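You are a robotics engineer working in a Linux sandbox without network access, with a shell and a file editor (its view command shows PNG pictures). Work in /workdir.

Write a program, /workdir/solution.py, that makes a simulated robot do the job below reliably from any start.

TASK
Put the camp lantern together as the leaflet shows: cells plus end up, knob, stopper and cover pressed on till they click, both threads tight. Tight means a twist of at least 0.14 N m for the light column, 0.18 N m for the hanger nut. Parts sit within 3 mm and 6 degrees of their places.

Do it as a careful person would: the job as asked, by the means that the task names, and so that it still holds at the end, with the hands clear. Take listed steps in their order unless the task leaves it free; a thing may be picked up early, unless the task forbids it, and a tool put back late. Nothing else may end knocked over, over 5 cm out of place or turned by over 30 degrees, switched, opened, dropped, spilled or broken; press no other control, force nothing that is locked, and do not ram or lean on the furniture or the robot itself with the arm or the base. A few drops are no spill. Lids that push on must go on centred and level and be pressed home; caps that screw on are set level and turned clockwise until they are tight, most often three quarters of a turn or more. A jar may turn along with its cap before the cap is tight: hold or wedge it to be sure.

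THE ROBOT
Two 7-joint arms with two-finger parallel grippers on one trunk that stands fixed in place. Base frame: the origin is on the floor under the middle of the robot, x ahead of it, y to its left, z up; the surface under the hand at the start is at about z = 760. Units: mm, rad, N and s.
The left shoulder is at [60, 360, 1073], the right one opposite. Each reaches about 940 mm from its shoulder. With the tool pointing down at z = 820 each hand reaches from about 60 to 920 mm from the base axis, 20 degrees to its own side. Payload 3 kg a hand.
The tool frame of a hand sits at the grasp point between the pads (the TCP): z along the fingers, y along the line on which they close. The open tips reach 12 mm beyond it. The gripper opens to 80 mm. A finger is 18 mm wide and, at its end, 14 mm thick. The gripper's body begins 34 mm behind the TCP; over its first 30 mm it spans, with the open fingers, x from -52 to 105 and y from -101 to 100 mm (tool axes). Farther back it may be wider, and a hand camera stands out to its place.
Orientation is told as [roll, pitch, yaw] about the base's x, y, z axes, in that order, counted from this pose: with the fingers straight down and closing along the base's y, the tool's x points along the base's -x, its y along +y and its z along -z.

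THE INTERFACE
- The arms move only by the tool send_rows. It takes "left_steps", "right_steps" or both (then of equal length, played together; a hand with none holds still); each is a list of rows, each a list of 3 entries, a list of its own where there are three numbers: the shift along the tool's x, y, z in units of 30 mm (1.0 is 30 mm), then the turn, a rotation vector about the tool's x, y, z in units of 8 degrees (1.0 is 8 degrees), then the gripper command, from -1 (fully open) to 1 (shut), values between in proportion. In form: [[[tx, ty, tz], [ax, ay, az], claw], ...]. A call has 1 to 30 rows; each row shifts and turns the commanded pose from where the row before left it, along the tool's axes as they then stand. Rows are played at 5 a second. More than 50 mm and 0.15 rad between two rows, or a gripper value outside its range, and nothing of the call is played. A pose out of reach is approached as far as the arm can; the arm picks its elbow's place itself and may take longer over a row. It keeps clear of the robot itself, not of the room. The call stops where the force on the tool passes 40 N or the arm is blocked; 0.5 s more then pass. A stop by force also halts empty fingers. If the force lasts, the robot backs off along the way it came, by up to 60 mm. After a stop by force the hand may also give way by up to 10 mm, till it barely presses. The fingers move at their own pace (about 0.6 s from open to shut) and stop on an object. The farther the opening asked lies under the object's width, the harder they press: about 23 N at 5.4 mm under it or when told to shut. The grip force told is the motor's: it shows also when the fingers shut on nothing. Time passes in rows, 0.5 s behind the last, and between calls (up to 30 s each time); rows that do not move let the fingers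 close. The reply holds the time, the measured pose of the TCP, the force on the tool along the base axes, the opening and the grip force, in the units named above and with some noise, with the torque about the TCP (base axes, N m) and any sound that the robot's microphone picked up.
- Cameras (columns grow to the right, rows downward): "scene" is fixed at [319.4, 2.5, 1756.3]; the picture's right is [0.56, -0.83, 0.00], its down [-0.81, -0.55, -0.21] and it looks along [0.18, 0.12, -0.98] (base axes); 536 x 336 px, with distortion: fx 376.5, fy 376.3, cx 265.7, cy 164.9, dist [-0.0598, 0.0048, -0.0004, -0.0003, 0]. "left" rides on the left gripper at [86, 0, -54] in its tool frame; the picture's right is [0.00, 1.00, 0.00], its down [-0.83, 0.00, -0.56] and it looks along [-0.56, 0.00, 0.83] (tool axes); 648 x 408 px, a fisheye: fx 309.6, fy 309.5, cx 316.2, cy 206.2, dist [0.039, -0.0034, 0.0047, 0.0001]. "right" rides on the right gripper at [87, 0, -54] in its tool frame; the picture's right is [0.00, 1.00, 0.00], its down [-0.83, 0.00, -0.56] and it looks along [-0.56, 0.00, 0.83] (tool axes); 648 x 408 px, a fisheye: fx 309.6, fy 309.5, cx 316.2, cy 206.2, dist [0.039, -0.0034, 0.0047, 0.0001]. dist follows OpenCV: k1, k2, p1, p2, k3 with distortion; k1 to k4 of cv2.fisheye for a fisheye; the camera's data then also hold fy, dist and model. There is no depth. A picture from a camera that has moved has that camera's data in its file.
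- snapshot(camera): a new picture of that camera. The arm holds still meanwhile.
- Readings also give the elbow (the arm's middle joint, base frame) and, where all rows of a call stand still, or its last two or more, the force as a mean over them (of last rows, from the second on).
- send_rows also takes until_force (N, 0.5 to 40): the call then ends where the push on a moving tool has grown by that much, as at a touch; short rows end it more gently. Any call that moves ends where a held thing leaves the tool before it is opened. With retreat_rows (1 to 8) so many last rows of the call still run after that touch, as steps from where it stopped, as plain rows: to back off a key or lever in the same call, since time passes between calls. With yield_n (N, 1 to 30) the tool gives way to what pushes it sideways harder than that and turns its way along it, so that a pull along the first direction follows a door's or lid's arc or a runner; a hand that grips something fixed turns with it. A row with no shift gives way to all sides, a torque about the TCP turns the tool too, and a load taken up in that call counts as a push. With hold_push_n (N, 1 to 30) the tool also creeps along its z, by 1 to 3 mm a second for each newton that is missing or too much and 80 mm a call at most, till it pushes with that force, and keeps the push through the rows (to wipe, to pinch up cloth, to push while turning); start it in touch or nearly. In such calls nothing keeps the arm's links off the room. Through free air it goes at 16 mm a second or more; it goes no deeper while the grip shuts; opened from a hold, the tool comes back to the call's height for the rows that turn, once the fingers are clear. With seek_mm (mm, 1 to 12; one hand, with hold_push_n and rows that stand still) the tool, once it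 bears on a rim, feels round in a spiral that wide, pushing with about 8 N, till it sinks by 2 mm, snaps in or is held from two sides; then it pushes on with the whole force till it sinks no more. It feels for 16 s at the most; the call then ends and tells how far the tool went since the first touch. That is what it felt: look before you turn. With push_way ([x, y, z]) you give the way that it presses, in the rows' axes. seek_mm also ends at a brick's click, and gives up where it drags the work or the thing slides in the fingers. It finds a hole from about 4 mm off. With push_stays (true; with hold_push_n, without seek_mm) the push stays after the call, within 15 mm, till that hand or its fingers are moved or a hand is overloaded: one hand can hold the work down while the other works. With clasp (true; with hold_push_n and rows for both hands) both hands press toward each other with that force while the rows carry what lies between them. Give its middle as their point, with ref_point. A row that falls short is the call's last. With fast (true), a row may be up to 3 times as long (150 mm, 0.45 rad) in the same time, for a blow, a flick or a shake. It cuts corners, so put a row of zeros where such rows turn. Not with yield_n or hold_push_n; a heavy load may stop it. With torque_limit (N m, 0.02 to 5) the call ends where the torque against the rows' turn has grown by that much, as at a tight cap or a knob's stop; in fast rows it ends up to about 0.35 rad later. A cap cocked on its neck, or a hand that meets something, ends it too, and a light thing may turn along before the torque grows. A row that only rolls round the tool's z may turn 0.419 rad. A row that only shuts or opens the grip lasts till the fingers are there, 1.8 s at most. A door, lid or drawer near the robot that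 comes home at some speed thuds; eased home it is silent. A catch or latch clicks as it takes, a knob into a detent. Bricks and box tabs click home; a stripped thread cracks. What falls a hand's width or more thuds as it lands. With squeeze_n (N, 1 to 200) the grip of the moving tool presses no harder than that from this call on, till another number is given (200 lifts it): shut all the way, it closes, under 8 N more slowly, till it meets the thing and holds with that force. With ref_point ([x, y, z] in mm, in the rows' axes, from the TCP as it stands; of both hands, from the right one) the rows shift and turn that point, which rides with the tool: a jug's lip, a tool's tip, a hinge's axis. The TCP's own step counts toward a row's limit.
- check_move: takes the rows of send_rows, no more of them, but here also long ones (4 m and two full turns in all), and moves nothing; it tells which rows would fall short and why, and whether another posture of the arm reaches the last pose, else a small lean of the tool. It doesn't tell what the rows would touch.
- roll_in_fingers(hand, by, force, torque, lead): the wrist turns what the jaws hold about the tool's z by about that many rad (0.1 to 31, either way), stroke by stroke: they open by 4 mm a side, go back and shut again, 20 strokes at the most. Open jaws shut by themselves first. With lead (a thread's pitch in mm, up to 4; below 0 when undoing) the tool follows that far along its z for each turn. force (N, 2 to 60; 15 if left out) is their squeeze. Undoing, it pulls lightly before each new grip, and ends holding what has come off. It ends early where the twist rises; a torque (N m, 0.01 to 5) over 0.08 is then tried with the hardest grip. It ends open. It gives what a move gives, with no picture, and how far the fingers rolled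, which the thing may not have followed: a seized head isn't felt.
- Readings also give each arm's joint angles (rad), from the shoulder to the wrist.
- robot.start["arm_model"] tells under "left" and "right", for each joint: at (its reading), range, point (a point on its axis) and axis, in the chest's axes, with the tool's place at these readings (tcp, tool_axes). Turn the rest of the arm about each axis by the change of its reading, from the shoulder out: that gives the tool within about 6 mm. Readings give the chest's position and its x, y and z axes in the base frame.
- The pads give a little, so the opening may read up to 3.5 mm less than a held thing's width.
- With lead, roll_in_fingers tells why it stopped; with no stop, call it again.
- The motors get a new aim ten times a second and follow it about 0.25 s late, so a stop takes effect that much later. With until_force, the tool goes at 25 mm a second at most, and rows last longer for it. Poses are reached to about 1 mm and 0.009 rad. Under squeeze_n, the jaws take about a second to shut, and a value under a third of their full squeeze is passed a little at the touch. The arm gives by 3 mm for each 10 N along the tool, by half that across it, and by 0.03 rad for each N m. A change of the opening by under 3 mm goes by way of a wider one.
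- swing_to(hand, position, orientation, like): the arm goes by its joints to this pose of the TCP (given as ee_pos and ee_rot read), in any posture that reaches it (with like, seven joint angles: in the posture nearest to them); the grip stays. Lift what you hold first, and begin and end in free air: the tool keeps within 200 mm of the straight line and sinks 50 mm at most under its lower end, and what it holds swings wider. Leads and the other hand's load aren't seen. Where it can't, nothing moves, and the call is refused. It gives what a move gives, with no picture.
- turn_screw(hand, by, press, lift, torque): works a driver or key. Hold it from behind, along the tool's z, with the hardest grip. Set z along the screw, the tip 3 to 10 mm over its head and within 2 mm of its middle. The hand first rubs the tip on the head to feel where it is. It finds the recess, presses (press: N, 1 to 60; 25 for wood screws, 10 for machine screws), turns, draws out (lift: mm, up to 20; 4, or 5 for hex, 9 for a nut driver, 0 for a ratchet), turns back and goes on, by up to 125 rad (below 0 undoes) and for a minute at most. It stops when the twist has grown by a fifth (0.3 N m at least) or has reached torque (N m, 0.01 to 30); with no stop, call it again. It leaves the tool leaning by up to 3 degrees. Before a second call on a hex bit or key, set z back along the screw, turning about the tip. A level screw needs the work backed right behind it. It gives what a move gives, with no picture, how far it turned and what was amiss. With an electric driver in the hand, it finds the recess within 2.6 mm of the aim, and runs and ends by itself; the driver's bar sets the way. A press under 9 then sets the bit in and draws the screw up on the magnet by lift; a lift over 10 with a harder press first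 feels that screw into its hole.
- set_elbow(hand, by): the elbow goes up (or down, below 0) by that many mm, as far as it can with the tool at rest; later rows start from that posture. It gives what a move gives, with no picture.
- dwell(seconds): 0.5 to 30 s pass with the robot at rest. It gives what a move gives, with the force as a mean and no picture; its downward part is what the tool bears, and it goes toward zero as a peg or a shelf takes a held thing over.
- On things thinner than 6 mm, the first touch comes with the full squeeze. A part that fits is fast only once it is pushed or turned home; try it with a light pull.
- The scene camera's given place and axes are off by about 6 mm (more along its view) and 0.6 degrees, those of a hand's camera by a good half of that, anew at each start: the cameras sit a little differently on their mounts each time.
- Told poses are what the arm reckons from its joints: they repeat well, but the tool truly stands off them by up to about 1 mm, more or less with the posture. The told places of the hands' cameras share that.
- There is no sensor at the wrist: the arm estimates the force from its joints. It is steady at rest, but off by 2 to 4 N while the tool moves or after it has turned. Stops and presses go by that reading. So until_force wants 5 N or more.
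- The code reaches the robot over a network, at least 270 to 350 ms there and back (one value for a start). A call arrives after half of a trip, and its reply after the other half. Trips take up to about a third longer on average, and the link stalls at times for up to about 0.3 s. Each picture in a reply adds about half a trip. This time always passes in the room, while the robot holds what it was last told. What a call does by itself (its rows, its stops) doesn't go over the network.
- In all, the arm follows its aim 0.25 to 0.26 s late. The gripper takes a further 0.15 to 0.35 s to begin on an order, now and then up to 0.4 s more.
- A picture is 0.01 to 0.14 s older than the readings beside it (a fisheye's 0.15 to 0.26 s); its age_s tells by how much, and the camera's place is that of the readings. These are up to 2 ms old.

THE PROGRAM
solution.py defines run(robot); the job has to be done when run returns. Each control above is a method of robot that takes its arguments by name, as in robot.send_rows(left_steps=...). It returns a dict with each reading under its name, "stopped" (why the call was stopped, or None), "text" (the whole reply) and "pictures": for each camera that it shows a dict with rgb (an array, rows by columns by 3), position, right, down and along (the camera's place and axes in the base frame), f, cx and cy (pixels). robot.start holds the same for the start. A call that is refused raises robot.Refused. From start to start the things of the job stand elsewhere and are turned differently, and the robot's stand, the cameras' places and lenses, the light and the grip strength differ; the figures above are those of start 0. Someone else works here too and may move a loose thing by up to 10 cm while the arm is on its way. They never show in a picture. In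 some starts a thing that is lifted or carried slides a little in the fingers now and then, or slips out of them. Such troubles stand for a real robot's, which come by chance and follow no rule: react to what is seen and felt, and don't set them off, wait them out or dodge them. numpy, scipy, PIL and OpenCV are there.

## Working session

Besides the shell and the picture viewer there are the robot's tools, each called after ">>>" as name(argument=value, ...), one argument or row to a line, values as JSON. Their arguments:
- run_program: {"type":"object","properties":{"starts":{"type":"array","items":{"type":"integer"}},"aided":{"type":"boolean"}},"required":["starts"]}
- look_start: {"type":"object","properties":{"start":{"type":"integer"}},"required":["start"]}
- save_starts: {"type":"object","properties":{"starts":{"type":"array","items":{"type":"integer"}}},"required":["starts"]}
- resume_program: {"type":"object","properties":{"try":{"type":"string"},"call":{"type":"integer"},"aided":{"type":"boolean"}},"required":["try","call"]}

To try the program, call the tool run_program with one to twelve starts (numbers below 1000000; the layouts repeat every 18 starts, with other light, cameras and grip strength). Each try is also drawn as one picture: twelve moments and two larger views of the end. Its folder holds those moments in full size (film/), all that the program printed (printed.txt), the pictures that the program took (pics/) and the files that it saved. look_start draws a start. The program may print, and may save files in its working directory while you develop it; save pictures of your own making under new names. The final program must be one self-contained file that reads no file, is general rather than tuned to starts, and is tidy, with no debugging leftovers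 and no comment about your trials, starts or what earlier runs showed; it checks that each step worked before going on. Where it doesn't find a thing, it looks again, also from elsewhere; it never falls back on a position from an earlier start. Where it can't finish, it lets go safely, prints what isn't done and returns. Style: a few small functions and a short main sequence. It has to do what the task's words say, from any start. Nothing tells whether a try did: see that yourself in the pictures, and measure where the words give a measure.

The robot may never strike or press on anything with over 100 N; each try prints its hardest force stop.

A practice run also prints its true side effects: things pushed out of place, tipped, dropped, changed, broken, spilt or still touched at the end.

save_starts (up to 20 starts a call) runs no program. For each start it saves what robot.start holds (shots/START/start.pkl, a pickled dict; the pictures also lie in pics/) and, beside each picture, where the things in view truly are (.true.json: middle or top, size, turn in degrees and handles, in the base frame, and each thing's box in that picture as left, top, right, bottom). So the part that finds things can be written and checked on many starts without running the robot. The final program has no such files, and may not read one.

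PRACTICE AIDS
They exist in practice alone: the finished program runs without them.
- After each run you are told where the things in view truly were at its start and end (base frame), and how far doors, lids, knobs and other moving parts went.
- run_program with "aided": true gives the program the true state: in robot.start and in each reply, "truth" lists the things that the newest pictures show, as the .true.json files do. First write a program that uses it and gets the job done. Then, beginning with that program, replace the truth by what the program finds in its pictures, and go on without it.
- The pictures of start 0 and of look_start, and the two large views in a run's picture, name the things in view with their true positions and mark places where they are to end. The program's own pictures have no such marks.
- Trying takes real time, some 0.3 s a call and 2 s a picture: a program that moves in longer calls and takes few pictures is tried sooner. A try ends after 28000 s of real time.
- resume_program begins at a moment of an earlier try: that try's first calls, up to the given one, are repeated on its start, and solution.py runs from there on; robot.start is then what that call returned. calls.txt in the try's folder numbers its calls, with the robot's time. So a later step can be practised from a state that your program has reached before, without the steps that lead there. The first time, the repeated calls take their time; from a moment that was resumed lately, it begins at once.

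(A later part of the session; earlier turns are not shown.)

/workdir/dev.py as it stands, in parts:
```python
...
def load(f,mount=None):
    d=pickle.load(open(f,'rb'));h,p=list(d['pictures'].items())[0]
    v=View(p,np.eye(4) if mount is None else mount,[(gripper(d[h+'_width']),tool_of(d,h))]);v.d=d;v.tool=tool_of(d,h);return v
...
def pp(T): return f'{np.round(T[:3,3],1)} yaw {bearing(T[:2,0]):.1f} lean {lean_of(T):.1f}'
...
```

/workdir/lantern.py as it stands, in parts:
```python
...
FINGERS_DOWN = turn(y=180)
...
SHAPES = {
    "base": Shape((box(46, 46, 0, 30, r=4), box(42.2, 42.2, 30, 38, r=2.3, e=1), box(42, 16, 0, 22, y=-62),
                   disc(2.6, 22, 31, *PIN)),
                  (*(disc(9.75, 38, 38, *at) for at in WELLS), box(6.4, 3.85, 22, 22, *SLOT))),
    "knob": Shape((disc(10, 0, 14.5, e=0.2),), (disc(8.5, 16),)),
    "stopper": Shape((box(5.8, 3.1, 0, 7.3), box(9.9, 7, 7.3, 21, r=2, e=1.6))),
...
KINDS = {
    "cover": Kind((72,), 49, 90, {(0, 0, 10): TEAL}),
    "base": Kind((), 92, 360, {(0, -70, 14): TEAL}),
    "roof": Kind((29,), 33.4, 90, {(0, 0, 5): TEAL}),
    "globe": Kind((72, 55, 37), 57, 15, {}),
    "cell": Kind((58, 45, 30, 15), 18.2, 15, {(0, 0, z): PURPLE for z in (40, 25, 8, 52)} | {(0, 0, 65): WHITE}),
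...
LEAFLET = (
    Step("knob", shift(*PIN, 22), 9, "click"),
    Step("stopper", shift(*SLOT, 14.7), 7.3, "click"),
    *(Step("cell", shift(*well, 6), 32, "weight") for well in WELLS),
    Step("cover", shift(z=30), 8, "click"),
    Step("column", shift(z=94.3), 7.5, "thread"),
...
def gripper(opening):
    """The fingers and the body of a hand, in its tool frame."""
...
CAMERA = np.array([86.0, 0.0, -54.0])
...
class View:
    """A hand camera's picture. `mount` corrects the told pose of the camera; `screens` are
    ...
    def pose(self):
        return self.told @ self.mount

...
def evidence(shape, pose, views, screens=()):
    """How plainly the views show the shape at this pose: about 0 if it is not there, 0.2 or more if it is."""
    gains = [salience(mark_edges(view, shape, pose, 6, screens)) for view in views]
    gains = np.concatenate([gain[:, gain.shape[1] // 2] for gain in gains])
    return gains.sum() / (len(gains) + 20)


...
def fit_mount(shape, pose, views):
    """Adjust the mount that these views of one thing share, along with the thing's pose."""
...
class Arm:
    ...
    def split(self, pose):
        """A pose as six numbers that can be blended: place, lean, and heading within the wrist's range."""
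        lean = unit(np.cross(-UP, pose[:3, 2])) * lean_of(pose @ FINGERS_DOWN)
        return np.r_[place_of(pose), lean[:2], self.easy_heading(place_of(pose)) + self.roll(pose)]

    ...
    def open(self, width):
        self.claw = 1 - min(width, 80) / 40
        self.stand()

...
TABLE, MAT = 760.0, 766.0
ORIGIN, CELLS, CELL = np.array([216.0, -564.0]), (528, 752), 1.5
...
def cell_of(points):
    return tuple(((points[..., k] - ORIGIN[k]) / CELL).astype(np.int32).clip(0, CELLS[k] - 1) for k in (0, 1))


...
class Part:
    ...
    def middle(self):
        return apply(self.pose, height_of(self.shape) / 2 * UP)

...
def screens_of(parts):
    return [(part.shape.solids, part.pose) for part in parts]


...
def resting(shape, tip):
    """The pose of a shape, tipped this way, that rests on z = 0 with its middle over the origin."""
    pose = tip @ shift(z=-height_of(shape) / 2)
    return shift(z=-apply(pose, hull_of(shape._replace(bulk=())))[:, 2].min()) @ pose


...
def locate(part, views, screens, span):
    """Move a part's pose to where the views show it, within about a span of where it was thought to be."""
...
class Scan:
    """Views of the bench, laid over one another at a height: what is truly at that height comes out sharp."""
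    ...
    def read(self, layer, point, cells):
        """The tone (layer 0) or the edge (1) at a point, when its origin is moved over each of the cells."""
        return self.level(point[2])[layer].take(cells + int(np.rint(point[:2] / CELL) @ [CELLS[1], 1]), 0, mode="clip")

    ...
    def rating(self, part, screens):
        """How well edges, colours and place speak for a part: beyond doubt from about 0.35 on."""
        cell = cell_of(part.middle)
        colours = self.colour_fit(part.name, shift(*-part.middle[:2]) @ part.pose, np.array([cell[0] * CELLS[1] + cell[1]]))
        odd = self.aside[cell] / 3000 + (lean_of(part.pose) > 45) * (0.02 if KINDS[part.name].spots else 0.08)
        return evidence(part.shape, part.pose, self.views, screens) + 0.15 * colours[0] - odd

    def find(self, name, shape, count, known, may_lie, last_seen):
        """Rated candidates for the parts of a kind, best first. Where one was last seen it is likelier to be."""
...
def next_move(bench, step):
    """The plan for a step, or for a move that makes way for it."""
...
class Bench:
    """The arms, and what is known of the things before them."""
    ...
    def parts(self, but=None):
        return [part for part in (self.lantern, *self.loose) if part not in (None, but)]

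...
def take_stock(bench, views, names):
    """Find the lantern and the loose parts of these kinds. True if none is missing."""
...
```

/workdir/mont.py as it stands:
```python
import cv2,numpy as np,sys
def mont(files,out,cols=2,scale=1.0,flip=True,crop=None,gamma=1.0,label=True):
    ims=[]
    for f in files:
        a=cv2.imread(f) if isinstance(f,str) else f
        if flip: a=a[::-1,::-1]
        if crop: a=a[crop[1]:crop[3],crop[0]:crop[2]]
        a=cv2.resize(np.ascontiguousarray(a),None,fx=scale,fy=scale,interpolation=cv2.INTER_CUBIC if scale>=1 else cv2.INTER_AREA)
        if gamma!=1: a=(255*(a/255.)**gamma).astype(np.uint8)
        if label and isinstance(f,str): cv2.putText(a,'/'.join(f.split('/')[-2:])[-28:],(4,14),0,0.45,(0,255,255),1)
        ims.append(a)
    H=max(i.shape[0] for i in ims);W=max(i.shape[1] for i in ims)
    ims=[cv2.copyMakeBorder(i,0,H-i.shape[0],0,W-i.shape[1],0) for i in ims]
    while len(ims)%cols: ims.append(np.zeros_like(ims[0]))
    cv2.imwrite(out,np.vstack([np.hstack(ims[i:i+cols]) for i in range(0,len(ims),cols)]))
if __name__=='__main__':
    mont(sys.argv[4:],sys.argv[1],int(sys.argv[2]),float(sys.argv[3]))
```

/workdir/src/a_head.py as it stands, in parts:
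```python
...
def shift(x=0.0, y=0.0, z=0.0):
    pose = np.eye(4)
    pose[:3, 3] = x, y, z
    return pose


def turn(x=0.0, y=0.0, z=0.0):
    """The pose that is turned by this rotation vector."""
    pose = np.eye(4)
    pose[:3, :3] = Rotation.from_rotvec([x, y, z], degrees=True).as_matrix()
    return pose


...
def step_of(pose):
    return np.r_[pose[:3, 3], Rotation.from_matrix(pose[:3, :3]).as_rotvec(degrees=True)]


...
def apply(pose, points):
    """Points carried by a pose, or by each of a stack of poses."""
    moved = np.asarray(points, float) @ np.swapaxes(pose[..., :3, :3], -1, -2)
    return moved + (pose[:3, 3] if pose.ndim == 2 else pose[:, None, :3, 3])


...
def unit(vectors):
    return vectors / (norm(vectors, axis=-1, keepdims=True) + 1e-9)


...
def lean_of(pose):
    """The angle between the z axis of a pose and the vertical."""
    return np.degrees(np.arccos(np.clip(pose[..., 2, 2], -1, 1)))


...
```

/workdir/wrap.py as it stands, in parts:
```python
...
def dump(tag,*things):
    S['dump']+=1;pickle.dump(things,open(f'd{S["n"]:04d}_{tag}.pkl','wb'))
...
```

```bash
cd /workdir; cat dev.py; cat det.py det.sh; cat runs/047_start56/printed.txt; ls runs/047_start56 runs/047_start56/pics | head -30; ls runs/047_start56/pics | wc -l; grep -n snapshot runs/047_start56/calls.txt | tail -75 | cut -c1-60 | tr '\n' ';'
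```

```text
import pickle,sys
from lantern import *
import lantern as L
from mont import mont
np.set_printoptions(suppress=True,precision=2,linewidth=200)
def tool_of(d,h):
    T=shift(*d[h+'_ee_pos']);T[:3,:3]=Rotation.from_euler('xyz',d[h+'_ee_rot']).as_matrix()@FINGERS_DOWN[:3,:3];return T
def load(f,mount=None):
    d=pickle.load(open(f,'rb'));h,p=list(d['pictures'].items())[0]
    v=View(p,np.eye(4) if mount is None else mount,[(gripper(d[h+'_width']),tool_of(d,h))]);v.d=d;v.tool=tool_of(d,h);return v
def overlay(v,items,zoom=3,size=200,gamma=.75,centre=None):
    ms=[mark_edges(v,s,T,2) for s,T in items]
    c=np.vstack([m.pixels for m in ms]) if centre is None else np.array([centre])
    c=(c.min(0)+c.max(0))/2 if len(c) else v.centre
    o=c-size/2
    im=cv2.warpAffine(v.rgb,np.array([[zoom,0,-o[0]*zoom],[0,zoom,-o[1]*zoom]],float),(int(size*zoom),int(size*zoom)),flags=cv2.INTER_CUBIC)
    im=np.ascontiguousarray((255*(im.clip(0,255)/255)**gamma).astype(np.uint8)[...,::-1])
    for m in ms:
        if not len(m.points): continue
        off,w=nearest_edges(m,2)
        for p,a,b in zip(m.pixels,off,w):
            cv2.circle(im,tuple(np.rint((p-o)*zoom).astype(int)),1,(0,255,0) if abs(a)<.7 and b>.4 else (0,0,255),-1)
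    return im
def pp(T): return f'{np.round(T[:3,3],1)} yaw {bearing(T[:2,0]):.1f} lean {lean_of(T):.1f}'
def tune(name,shape,pose,views,dims):
    """dims: list of (label, fn(shape,delta)->shape); prints best delta"""
    out=[]
    for lab,fn in dims:
        ds=np.arange(-3,3.01,.25);sc=[]
        for d in ds:
            s=0
            for v in views:
                m=mark_edges(v,fn(shape,d),pose,1)
                if len(m.points):
                    g=m.strength[:,len(m.offsets)//2];s+=(g/(g+25)).sum()/len(g)
            sc.append(s)
        sc=np.array(sc);out.append('%s %+.2f (%.3f)'%(lab,ds[sc.argmax()],(sc.max()-np.median(sc))/len(views)))
    print('  ',name,'; '.join(out))
def ed(*mods):
    def fn(shape,d):
        S=[list(shape.solids),list(shape.rims)]
        for grp,i,fields in mods:
            s=S[grp][i];S[grp][i]=s._replace(**{f:getattr(s,f)+d for f in fields.split()})
        return Shape(tuple(S[0]),tuple(S[1]))
    return fn
from scipy.spatial import cKDTree
def fitdims(make,p0,sets,free_mount=False,prior=2.0,iters=6):
    """sets: list of [pose, views, spread]; make(**p)->Shape"""
    p=dict(p0);keys=list(p)
    for it in range(iters):
        S=make(**p);rows=[];n=len(keys)+6*len(sets);reach=3 if it<2 else 2
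        for k,(T,vs,sp) in enumerate(sets):
            for v in vs:
                m=mark_edges(v,S,T,reach)
                if not len(m.points): continue
                J=np.zeros((len(m.points),n));J[:,len(keys)+6*k:len(keys)+6*k+6]=drift(m,T,T);eye=apply(inv(T),place_of(v.pose))
                for j,key in enumerate(keys):
                    q=dict(p);q[key]+=.05;P,W=edges(make(**q),eye);d,i=cKDTree(np.c_[P,abs(W)*3]).query(np.c_[m.points,abs(edges(S,eye)[1][cKDTree(edges(S,eye)[0]).query(m.points)[1]])*3])
                    J[:,j]=np.where(d<.12,((v.project(apply(T,P[i]))-m.pixels)*m.normals).sum(1)/.05,0)
                rows.append((J,*nearest_edges(m,reach)))
        J=np.vstack([r[0] for r in rows]);o=np.hstack([r[1] for r in rows]);w=np.hstack([r[2] for r in rows])
        K=np.diag(1/np.square([prior]*len(keys)+[x for s in sets for x in s[2]]));st=np.zeros(n)
        away=np.r_[[p[k]-p0[k] for k in keys],np.zeros(n-len(keys))]
        for _ in range(6):
            t=.5*w/(1+((o-J@st)/.5)**2);A=J.T*t@J+K;st=np.linalg.solve(A,J.T*t@o-K@away)
        for j,key in enumerate(keys): p[key]+=st[j]
        for k,s in enumerate(sets): s[0]=s[0]@nudge(st[len(keys)+6*k:][:6])
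    sd=np.sqrt(np.diag(np.linalg.inv(A)))
    print('  ',' '.join(f'{k}={p[k]:.2f}({sd[j]:.1f})' for j,k in enumerate(keys)),'| med res %.2f'%np.median(abs(o-J@st)[w>.5]),[pp(s[0]) for s in sets][:2])
    return make(**p)
def loadv(f):
    rgb,told,focal,centre,lens,mount,pose,width=pickle.load(open(f,'rb'))[:8]
    v=View.__new__(View);v.rgb=rgb.astype(np.float32);v.told=told;v.focal=focal;v.centre=centre;v.lens=lens;v.mount=mount;v.screens=[(gripper(width),pose)];v.tool=pose;return v
def bgr(v): return np.ascontiguousarray(v.rgb.astype(np.uint8)[...,::-1])
import glob
def shots(s):
    sh,things=pickle.load(open(glob.glob(f'runs/02[89]_start{s}/shots.pkl')[0],'rb'));mounts={'left':np.eye(4),'right':np.eye(4)};vs=[]
    for tag,side,p,pose,w in sh:
        v=View(p,mounts[side],[(gripper(w),pose)]);v.tag=tag;v.side=side;v.tool=pose;vs.append(v)
    return vs,things
NAMES={'lantern base':'base','purple cell':'cell','frosted globe':'globe','guard rod':'rod','lantern roof':'roof','dimmer knob':'knob','port stopper':'stopper','battery cover':'cover','light column':'column','hanger nut':'nut'}
HT={'base':38,'cell':65,'globe':74,'rod':85,'roof':25,'knob':16,'stopper':21,'cover':72,'column':94,'nut':34}
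def true_parts(things):
    out=[]
    for t in things:
        if t['name'] not in NAMES: continue
        k=NAMES[t['name']];T=shift(*t['centre'])@turn(z=t['yaw'])@shift(y=16*(k=='base'),z=-HT[k]/2)
        if any(k==a and norm(T[:3,3]-b[:3,3])<5 for a,b,_ in out): continue
        out.append((k,T,t['tilt']))
    return out
def survey_views(s):
    vs,th=shots(s);M=pickle.load(open('mounts.pkl','rb'))
    for v in vs: v.mount[:]=M[s,v.side]
    return [v for v in vs if v.tag=='survey'],true_parts(th)
class FakeRobot:
    start=pickle.load(open('/workdir/shots/0/start.pkl','rb'))
def found(s):
    parts,ground,mat=pickle.load(open(f'found/{s}.pkl','rb'))
    for p in parts:
        p.shape=SHAPES[p.name]
        if lean_of(p.pose)<4 or p.name in('knob','nut','stopper') and lean_of(p.pose)<20:
            p.pose=shift(*p.middle[:2],MAT if mat[cell_of(p.middle)] else TABLE)@turn(z=bearing(p.pose[:2,0]))
    return [p for p in parts if p.name=='base'][0],[p for p in parts if p.name!='base'],ground,mat
def fake_bench(s):
    b=Bench(FakeRobot);b.lantern,b.loose,b.ground,b.mat=found(s)
    b.racks=grown(heights_of([p for p in b.loose if p.name in('cell','rod')]),12)>0
    return b
from dev import *
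import time
for s in map(int,sys.argv[1:]):
    vs,tp=survey_views(s);t0=time.time();sc=Scan(vs);o=[];known=[]
    for k in KINDS:
        S=SHAPES[k];n=4 if k in('cell','rod') else 1
        f=sc.find(k,S,n,known);ps=[p for _,p in f[:n]];known+=ps;up=1
        d=[min(norm(p.middle-apply(T,[0,0,HT[k]/2-(9.5 if k=='nut' else 0)])) for kk,T,t in tp if kk==k) for p in ps]
        o.append(f'{k[:3]}{"" if up else "*"} {f[len(ps)-1][0] if ps else 0:.2f}/{f[n][0] if len(f)>n else 0:.2f}'+(f' N{len(ps)}' if len(ps)!=n else '')+f' e{max(d+[0]):.0f}'+''.join(f' L{lean_of(p.pose):.0f}' for p in ps if lean_of(p.pose)>4.5))
    pickle.dump((known,sc.ground(known),sc.mat),open(f'found/{s}.pkl','wb'));print(s,'|'.join(o),'%.0fs'%(time.time()-t0),flush=True)
export OMP_NUM_THREADS=1 OPENBLAS_NUM_THREADS=1; (python3 det.py 18 19 20 21 22 23 24 25 26 > o1.txt 2>&1 & python3 det.py 27 28 29 30 31 32 33 34 35 > o2.txt 2>&1; wait); cat o1.txt o2.txt | python3 -c "
import sys,re
for l in sys.stdin:
    f=l.strip().split('|')
    if len(f)<5: print(l.strip());continue
    keep=[x for x in f if ' L' in x or ' N' in x or int(re.search(r' e(\d+)',x)[1])>3 or float(re.search(r'(\d\.\d\d)/',x)[1])<.33 or float(re.search(r'/(\d\.\d\d)',x)[1])>.3]
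    print(l[:2],keep,l.split()[-1])"
Trouble: the rod does not go in.
Trouble: there is no way to fit the rod.
Trouble: there is no way to fit the rod.
Trouble: the rod is not in the fingers.
Trouble: the rod is not in the fingers.
Trouble: the rod is not in the fingers.
Trouble: the rod is not in the fingers.
Not done: put in the rod, put in the roof, put in the nut
runs/047_start56:
calls.txt
film
film.png
pics
printed.txt
solution.py

runs/047_start56/pics:
000_left.json
000_left.png
000_right.json
000_right.png
000_scene.json
000_scene.png
004_left.json
004_left.png
006_left.json
006_left.png
009_left.json
009_left.png
011_left.json
011_left.png
015_right.json
015_right.png
018_right.json
018_right.png
020_right.json
020_right.png
023_right.json
320
400:400 761.2 s snapshot;407:407 785.9 s snapshot;416:416 812.4 s snapshot;431:431 857.6 s snapshot;433:433 861.4 s snapshot;435:435 864.8 s snapshot;437:437 868.3 s snapshot;440:440 876.6 s snapshot;442:442 880.2 s snapshot;444:444 883.8 s snapshot;446:446 887.4 s snapshot;449:449 923.1 s snapshot;451:451 926.9 s snapshot;458:458 939.3 s snapshot;461:461 946.5 s snapshot;470:470 975.3 s snapshot;472:472 979.1 s snapshot;474:474 982.9 s snapshot;481:481 994.7 s snapshot;484:484 1001.8 s snapshot;490:490 1025.8 s snapshot;499:499 1052.8 s snapshot;509:509 1065.5 s snapshot;515:515 1082.3 s snapshot;517:517 1085.9 s snapshot;519:519 1089.4 s snapshot;521:521 1093.0 s snapshot;524:524 1100.1 s snapshot;526:526 1103.7 s snapshot;528:528 1107.3 s snapshot;530:530 1110.9 s snapshot;536:536 1150.2 s snapshot;538:538 1153.9 s snapshot;540:540 1157.5 s snapshot;542:542 1161.1 s snapshot;545:545 1169.6 s snapshot;547:547 1173.2 s snapshot;549:549 1176.6 s snapshot;551:551 1180.2 s snapshot;553:553 1213.2 s snapshot;555:555 1217.6 s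 snapshot;557:557 1221.4 s snapshot;567:567 1243.7 s snapshot;569:569 1247.3 s snapshot;571:571 1250.9 s snapshot;573:573 1254.5 s snapshot;576:576 1262.4 s snapshot;578:578 1265.9 s snapshot;580:580 1269.5 s snapshot;582:582 1273.1 s snapshot;585:585 1307.5 s snapshot;587:587 1311.9 s snapshot;589:589 1315.7 s snapshot;599:599 1338.4 s snapshot;601:601 1342.2 s snapshot;603:603 1345.6 s snapshot;605:605 1349.1 s snapshot;608:608 1357.6 s snapshot;610:610 1361.2 s snapshot;612:612 1364.8 s snapshot;614:614 1368.3 s snapshot;617:617 1402.4 s snapshot;619:619 1406.8 s snapshot;621:621 1410.4 s snapshot;631:631 1432.5 s snapshot;633:633 1436.0 s snapshot;635:635 1439.6 s snapshot;637:637 1443.3 s snapshot;640:640 1450.4 s snapshot;642:642 1454.0 s snapshot;644:644 1457.6 s snapshot;646:646 1461.2 s snapshot;649:649 1492.5 s snapshot;651:651 1496.9 s snapshot;653:653 1500.7 s snapshot;
```

```bash
cd /workdir; cat runs/047_start56/pics/515_*.json; ls runs/047_start56/pics/5[1-5]*png; python mont.py v/a.png 3 0.8 runs/047_start56/pics/{515,517,519,521,524,526,528,530,509}_*.png
```

```text
runs/047_start56/pics/516_right.png
runs/047_start56/pics/518_right.png
runs/047_start56/pics/521_right.png
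runs/047_start56/pics/528_right.png
runs/047_start56/pics/531_right.png
runs/047_start56/pics/537_right.png
runs/047_start56/pics/547_right.png
runs/047_start56/pics/557_right.pngcat: 'runs/047_start56/pics/515_*.json': No such file or directory
[ WARN:0@0.008] global loadsave.cpp:275 findDecoder imread_('runs/047_start56/pics/515_*.png'): can't open/read file: check file path/integrity
Traceback (most recent call last):
  File "/workdir/mont.py", line 17, in <module>
    mont(sys.argv[4:],sys.argv[1],int(sys.argv[2]),float(sys.argv[3]))
    ~~~~^^^^^^^^^^^^^^^^^^^^^^^^^^^^^^^^^^^^^^^^^^^^^^^^^^^^^^^^^^^^^^
  File "/workdir/mont.py", line 6, in mont
    if flip: a=a[::-1,::-1]
               ~^^^^^^^^^^^
TypeError: 'NoneType' object is not subscriptable
```

View /workdir/v/a.png

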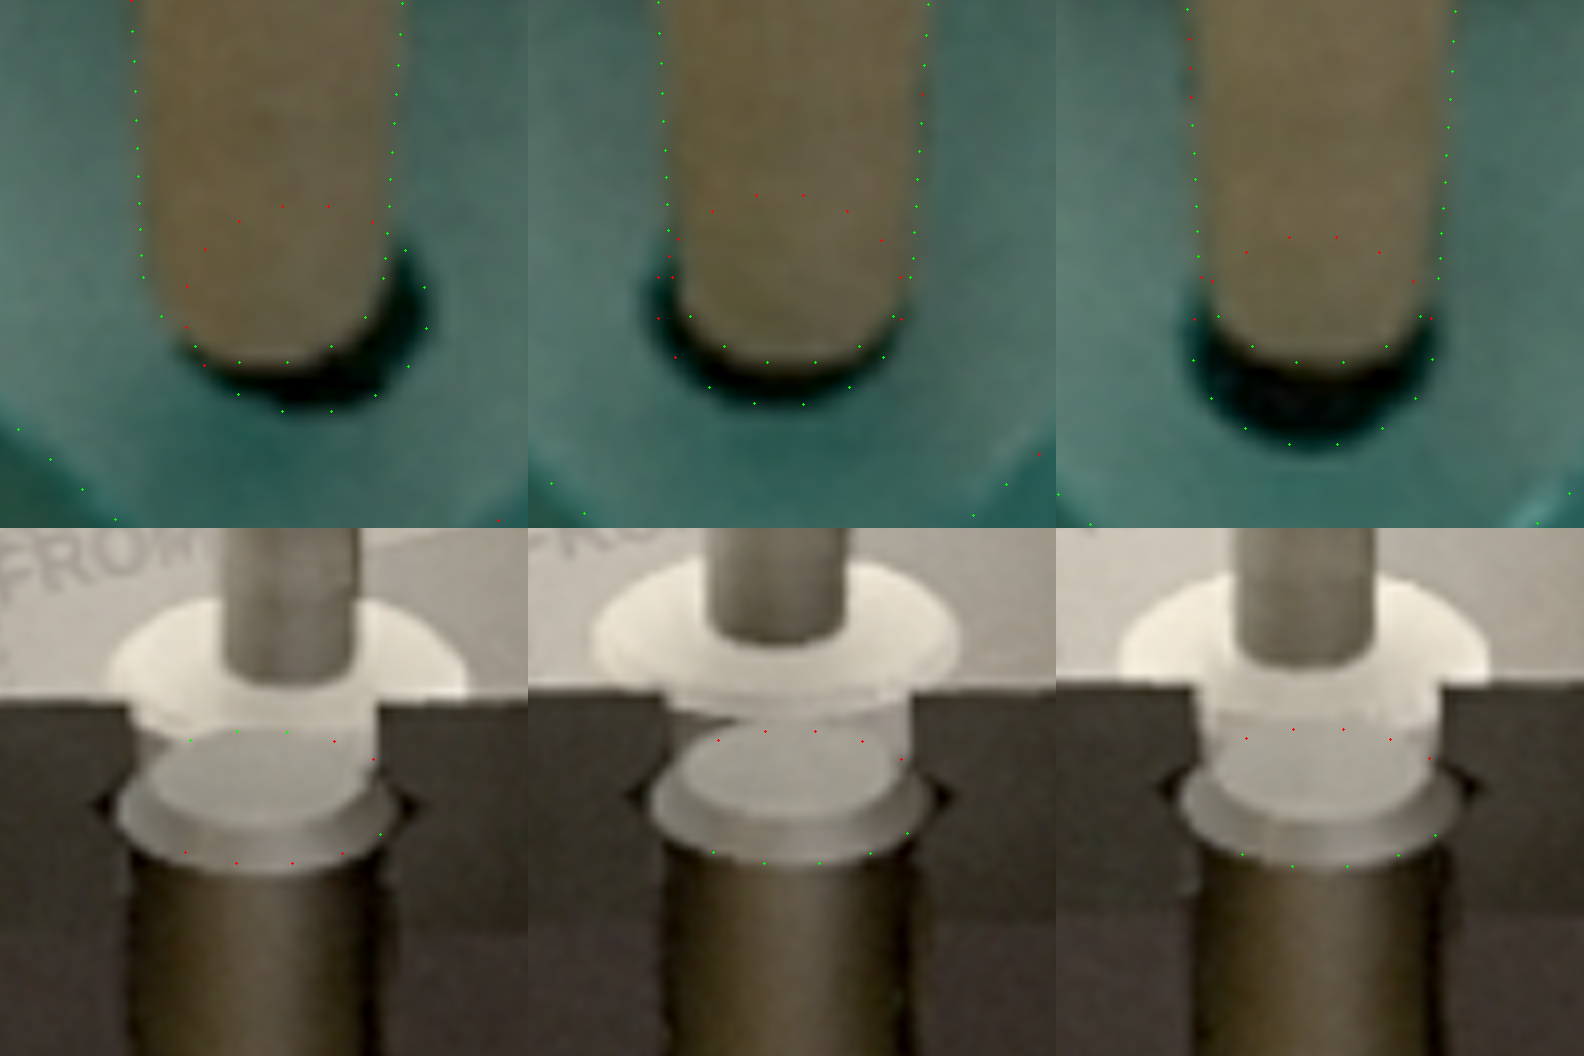

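```bash
cd /workdir; ls runs/047_start56/pics/*.png | xargs -n1 basename | sed 's/.png//' | tail -85 | tr '\n' ' '; echo; cat runs/047_start56/pics/516_right.json; tail -3 runs/047_start56/calls.txt; grep -c snapshot runs/047_start56/calls.txt; ls runs/047_start56/pics/*.png | wc -l
```

```text
398_right 405_right 407_right 409_right 417_right 420_right 427_right 429_right 432_right 439_right 442_right 450_right 459_right 475_right 477_right 479_right 481_right 484_left 486_left 489_left 491_left 494_right 496_right 504_right 507_right 516_right 518_right 521_right 528_right 531_right 537_right 547_right 557_right 563_right 565_right 567_right 569_right 572_left 574_left 577_left 579_left 585_left 587_left 589_left 591_left 595_right 597_right 599_right 601_right 603_right 605_right 607_right 618_right 620_right 622_right 624_right 627_left 629_left 631_left 633_left 637_right 639_right 641_right 651_right 653_right 655_right 657_right 660_left 662_left 664_left 666_left 670_right 672_right 674_right 684_right 686_right 688_right 690_right 693_left 695_left 697_left 699_left 703_right 705_right 707_right 
{"position": [591.5, -84.9, 1045.4], "right": [-0.0841, 0.9963, 0.0166], "down": [0.8288, 0.0607, 0.5563], "along": [0.5532, 0.0606, -0.8309], "f": 309.6, "cx": 316.2, "cy": 206.2, "fy": 309.5, "dist": [0.039, -0.0034, 0.0047, 0.0001], "model": "fisheye", "age_s": 0.219}663 1520.7 s send_rows
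664 1522.3 s send_rows
665 1524.2 s send_rows
157
160
```

```bash
cd /workdir; python mont.py v/a.png 3 0.8 runs/047_start56/pics/{563,565,567,569,572,574,577,579,557}_*.png
```

```text
(no output)
```

View /workdir/v/a.png

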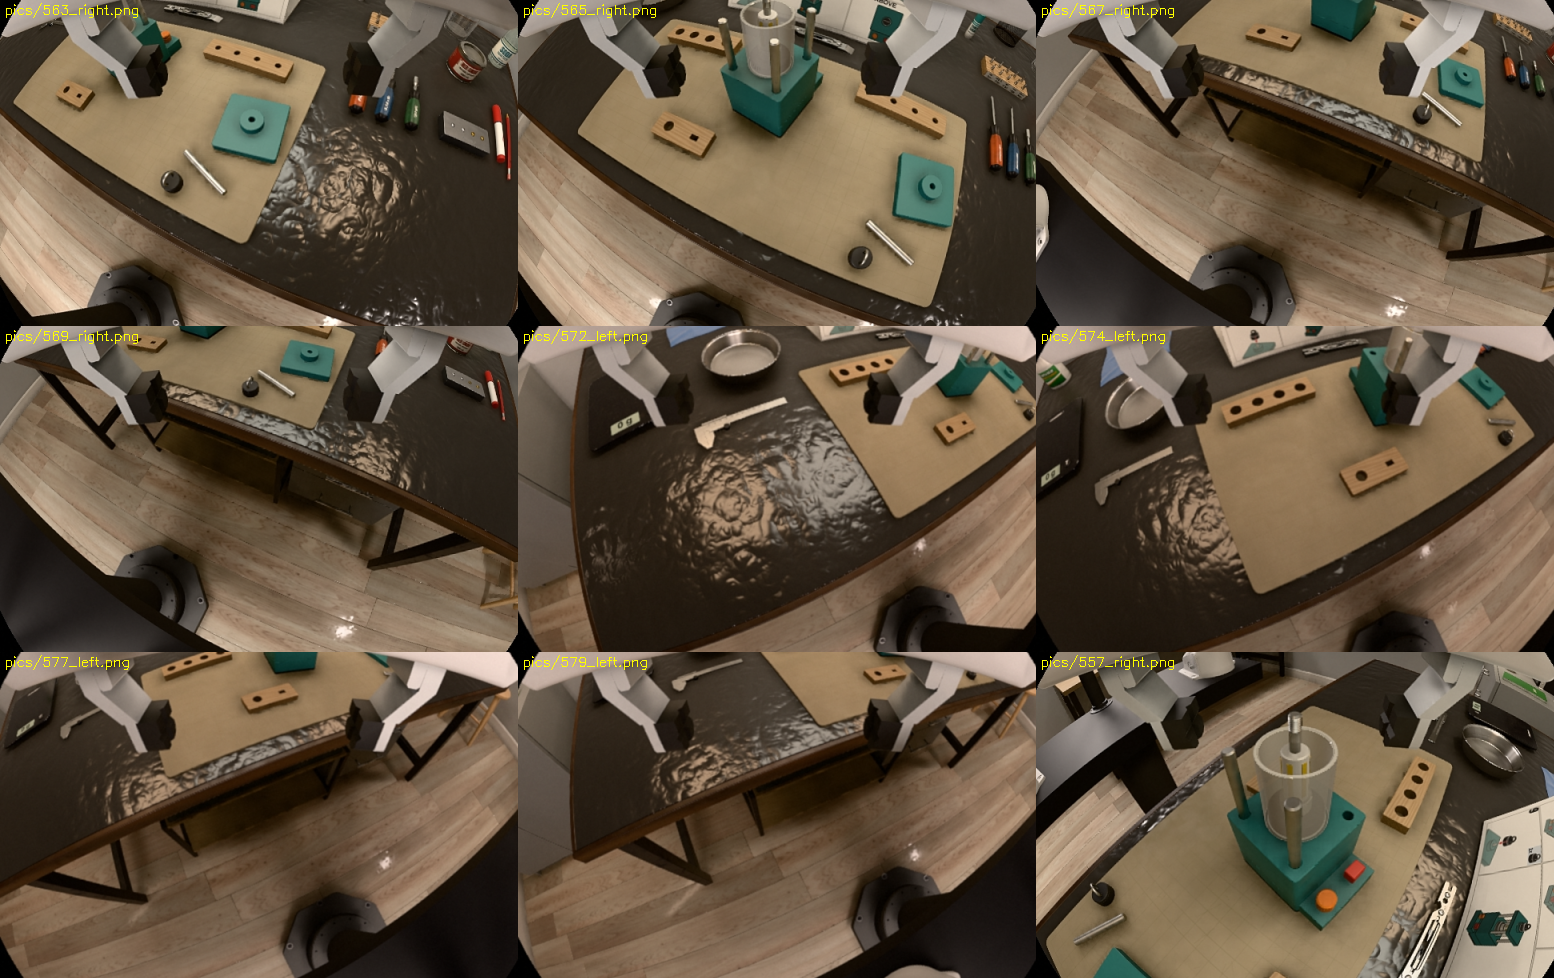

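```bash
cd /workdir; cat >> dev.py <<'EOF'
import json
def pics(folder,nums,mounts):
    out=[]
    for n in nums:
        f=glob.glob(f'{folder}/pics/{n:03d}_*.json');f=[x for x in f if 'scene' not in x and 'true' not in x][0];side=f.split('_')[-1][:-5]
        p=json.load(open(f));p['rgb']=cv2.imread(f[:-4]+'png')[...,::-1]
        v=View(p,mounts[side],[]);C=np.eye(4);C[:3,:3]=np.transpose([[0,1,0],unit(np.array([-.83,0,-.56])),unit(np.array([-.56,0,.83]))]);C[:3,3]=CAMERA
        v.tool=v.told@inv(C);v.screens=[(gripper(80),v.tool)];v.side=side;out.append(v)
    return out
EOF
ls runs/047_start56/pics/*.png | xargs -n1 basename | sed 's/.png//' | head -24 | tr '\n' ' '
cat > t15.py <<'EOF'
from dev import *
import time
F='runs/047_start56';M={'left':np.eye(4),'right':np.eye(4)}
names=sorted(glob.glob(F+'/pics/*.png'));nums=[int(n.split('/')[-1][:3]) for n in names][3:]
first=pics(F,nums[:8],M);cal=pics(F,nums[8:16],M)
b=Bench(FakeRobot);take_stock(b,first,('cover','base','roof'))
for side in M:
    sign=1 if side=='left' else -1
    part=min(b.parts(), key=lambda part: norm(part.middle - [520, 300 * sign, MAT]) + 400 * (part is b.lantern))
    r=fit_mount(part.shape,part.pose,[v for v in cal+first if v.side==side]);print(side,part.name,r.support,step_of(M[side]))
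pickle.dump(M,open('m56.pkl','wb'))
EOF
python t15.py
```

```text
000_left 000_right 000_scene 004_left 006_left 009_left 011_left 015_right 018_right 020_right 023_right 026_right 028_right 031_right 033_right 037_left 040_left 042_left 045_left 049_right 052_right 062_right 065_right 067_right left cover 0.8907876597867207 [-1.9   1.23 -2.69 -0.28 -0.11  0.05]
right roof 0.8822850631825745 [-6.12  2.63 -0.75 -0.05  0.41  0.24]
```

```bash
cd /workdir; cat > t16.py <<'EOF'
from dev import *
import time
F='runs/047_start56';M=pickle.load(open('m56.pkl','rb'))
for nums in ([563,565,567,569,572,574,577,579],[585,587,589,591,595,597,599,601],[618,620,622,624,627,629,631,633]):
    vs=pics(F,nums,M);b=Bench(FakeRobot);b.done=12
    t=time.time();ok=take_stock(b,vs,KINDS);print(ok,'%.0fs'%(time.time()-t))
    for p in b.parts(): print('  ',p.name,pp(p.pose),p.middle)
    sc=Scan(vs);known=[p for p in b.parts() if p.name!='rod']
    for r,p in sc.find('rod',SHAPES['rod'],1,known,True,[]): print('     cand %.2f'%r,p.middle,lean_of(p.pose).round())
    T=shift(586,-278,766)@turn(z=160)@resting(SHAPES['rod'],turn(y=90));q=Part('rod',SHAPES['rod'],T);q.pose=locate(q,vs,screens_of(known),4)
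    print('   true',q.middle,'%.2f'%sc.rating(q,screens_of(known)),'ev %.2f'%evidence(q.shape,q.pose,vs,screens_of(known)),[np.exp(sc.read(0,apply(shift(*-q.middle[:2])@q.pose,s),np.array([cell_of(q.middle)[0]*CELLS[1]+cell_of(q.middle)[1]])))[0].round() for s in ((0,0,50),(0,0,20),(0,0,85))])
    b.loose=known[1:]+[q];b.loose=[p for p in b.loose if p.name!='base'];t=time.time()
    try: pl=next_move(b,LEAFLET[12]);print('   plan',pl.part.name,pl.arm.side,pp(pl.goal),pl.cost,lean_of(pl.part.pose@pl.grip@FINGERS_DOWN),lean_of(pl.goal@pl.grip@FINGERS_DOWN),'%.0fs'%(time.time()-t))
    except Trouble as e: print(e,'%.0fs'%(time.time()-t))
    pickle.dump((b.lantern,b.loose,b.ground,b.mat,b.racks),open('b56.pkl','wb'))
EOF
python t16.py
```

```text
True 26s
   base [713.7 -47.8 770.7] yaw 80.2 lean 0.0 [713.72 -47.81 864.62]
   roof [ 675.2 -306.2  766. ] yaw 9.2 lean 0.0 [ 675.23 -306.21  778.5 ]
   nut [ 552.7 -244.7  770.1] yaw -6.0 lean 0.0 [ 552.72 -244.69  777.61]
   rod [476.  169.5 774.6] yaw 89.8 lean 90.0 [476.09 211.96 774.62]
     cand 0.29 [476.09 211.96 774.62] 90.0
     cand 0.28 [ 526.56 -259.1   771.9 ] 90.0
     cand 0.27 [ 585.97 -276.82  771.89] 88.0
     cand 0.20 [ 791.73 -158.16  811.33] 1.0
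   true [ 586.07 -276.54  775.14] 0.13 ev 0.06 [array([114.,  99.,  71.], dtype=float32), array([174., 154., 117.], dtype=float32), array([136., 120.,  90.], dtype=float32)]
there is no way to fit the rod 5s
True 28s
   base [714.7 -49.1 766. ] yaw -9.3 lean 0.0 [714.72 -49.05 859.9 ]
   roof [ 675.6 -308.8  766. ] yaw 9.3 lean 0.0 [ 675.61 -308.77  778.5 ]
   nut [ 553.3 -245.9  766. ] yaw 1.4 lean 0.0 [ 553.31 -245.87  773.5 ]
   rod [481.5 -21.5 773.1] yaw 90.8 lean 87.6 [480.91  20.95 774.83]
     cand 0.32 [480.91  20.95 774.83] 88.0
     cand 0.30 [480.23 136.97 778.08] 90.0
     cand 0.25 [ 586.21 -280.42  766.61] 92.0
     cand 0.23 [ 477.12 -106.21  803.88] 16.0
     cand 0.21 [489.32 -89.52 800.24] 10.0
   true [ 587.79 -276.85  767.24] 0.12 ev 0.07 [array([99., 84., 58.], dtype=float32), array([166., 146., 112.], dtype=float32), array([49., 41., 31.], dtype=float32)]
there is no way to fit the rod 5s
True 28s
   base [714.6 -49.4 769.1] yaw 80.4 lean 0.0 [714.58 -49.41 862.95]
   roof [ 676.  -309.2  766. ] yaw 9.2 lean 0.0 [ 675.99 -309.25  778.5 ]
   nut [ 553.1 -245.8  766. ] yaw -0.1 lean 0.0 [ 553.13 -245.76  773.5 ]
   rod [478.9  90.1 774.8] yaw -90.0 lean 89.7 [478.96  47.59 775.03]
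     cand 0.30 [478.96  47.59 775.03] 90.0
     cand 0.29 [479.08  -1.55 775.  ] 90.0
     cand 0.24 [845.51 147.04 806.5 ] 1.0
     cand 0.24 [ 585.67 -278.92  770.33] 95.0
   true [ 592.18 -271.65  772.7 ] 0.10 ev 0.06 [array([142., 131., 113.], dtype=float32), array([163., 144., 110.], dtype=float32), array([59., 53., 44.], dtype=float32)]
   plan nut right [ 551.2 -105.8  766. ] yaw -135.0 lean 0.0 12.980713811404883 0.0 0.0 1s
```

```bash
cd /workdir; python mont.py v/a.png 2 0.9 runs/047_start56/pics/{450,459,475,477}_*.png; sed -n 405,432p runs/047_start56/calls.txt | tr '\n' ';'; grep -h -i "trouble" runs/0[3-4]*/printed.txt | sed 's/\[[^]]*\]//' | sort | uniq -c | sort -rn
```

```text
405 784.3 s send_rows;406 785.5 s send_rows;407 785.9 s snapshot;408 787.5 s send_rows;409 788.5 s send_rows;410 789.5 s send_rows;411 790.6 s send_rows;412 792.0 s send_rows;413 793.5 s send_rows;414 810.9 s send_rows;415 812.1 s send_rows;416 812.4 s snapshot;417 814.0 s send_rows;418 815.0 s send_rows;419 816.1 s send_rows;420 817.2 s send_rows;421 818.7 s send_rows;422 820.1 s send_rows;423 837.6 s send_rows;424 838.9 s send_rows;425 839.9 s send_rows;426 841.7 s send_rows;427 846.0 s send_rows;428 847.4 s send_rows;429 851.7 s send_rows;430 857.1 s send_rows;431 857.6 s snapshot;432 861.0 s send_rows;     14 Trouble: there is no way to fit the rod.
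      8 Trouble: the rod does not go in.
      8 Trouble: the left hand was stopped on its way.
      8 Trouble: the lantern is not where it was seen.
      6 Trouble: the rod is not where it was seen.
      5 Trouble: the rod is not in the fingers.
      4 Trouble: there is no way to fit the column.
      4 Trouble: the cover does not go in.
      3 Trouble: there is no way to fit the nut.
      1 lantern.Trouble: a move was refused: row 1 steps farther than a row can; nothing moved
      1 Trouble: the stopper does not go in.
      1 Trouble: the stopper does not click.
      1 Trouble: the nut is not where it was seen.
      1 Trouble: the nut is not tight.
      1 Trouble: the lantern's base is not in sight.
      1 Trouble: the hand met something on its way to the rod.
      1 Trouble: the hand met something on its way to the nut.
      1 Trouble: the cell is not in the fingers.
      1  TROUBLE there is no way to fit the cell
      1     raise Trouble(f"a move was refused: {refusal}") from refusal
```

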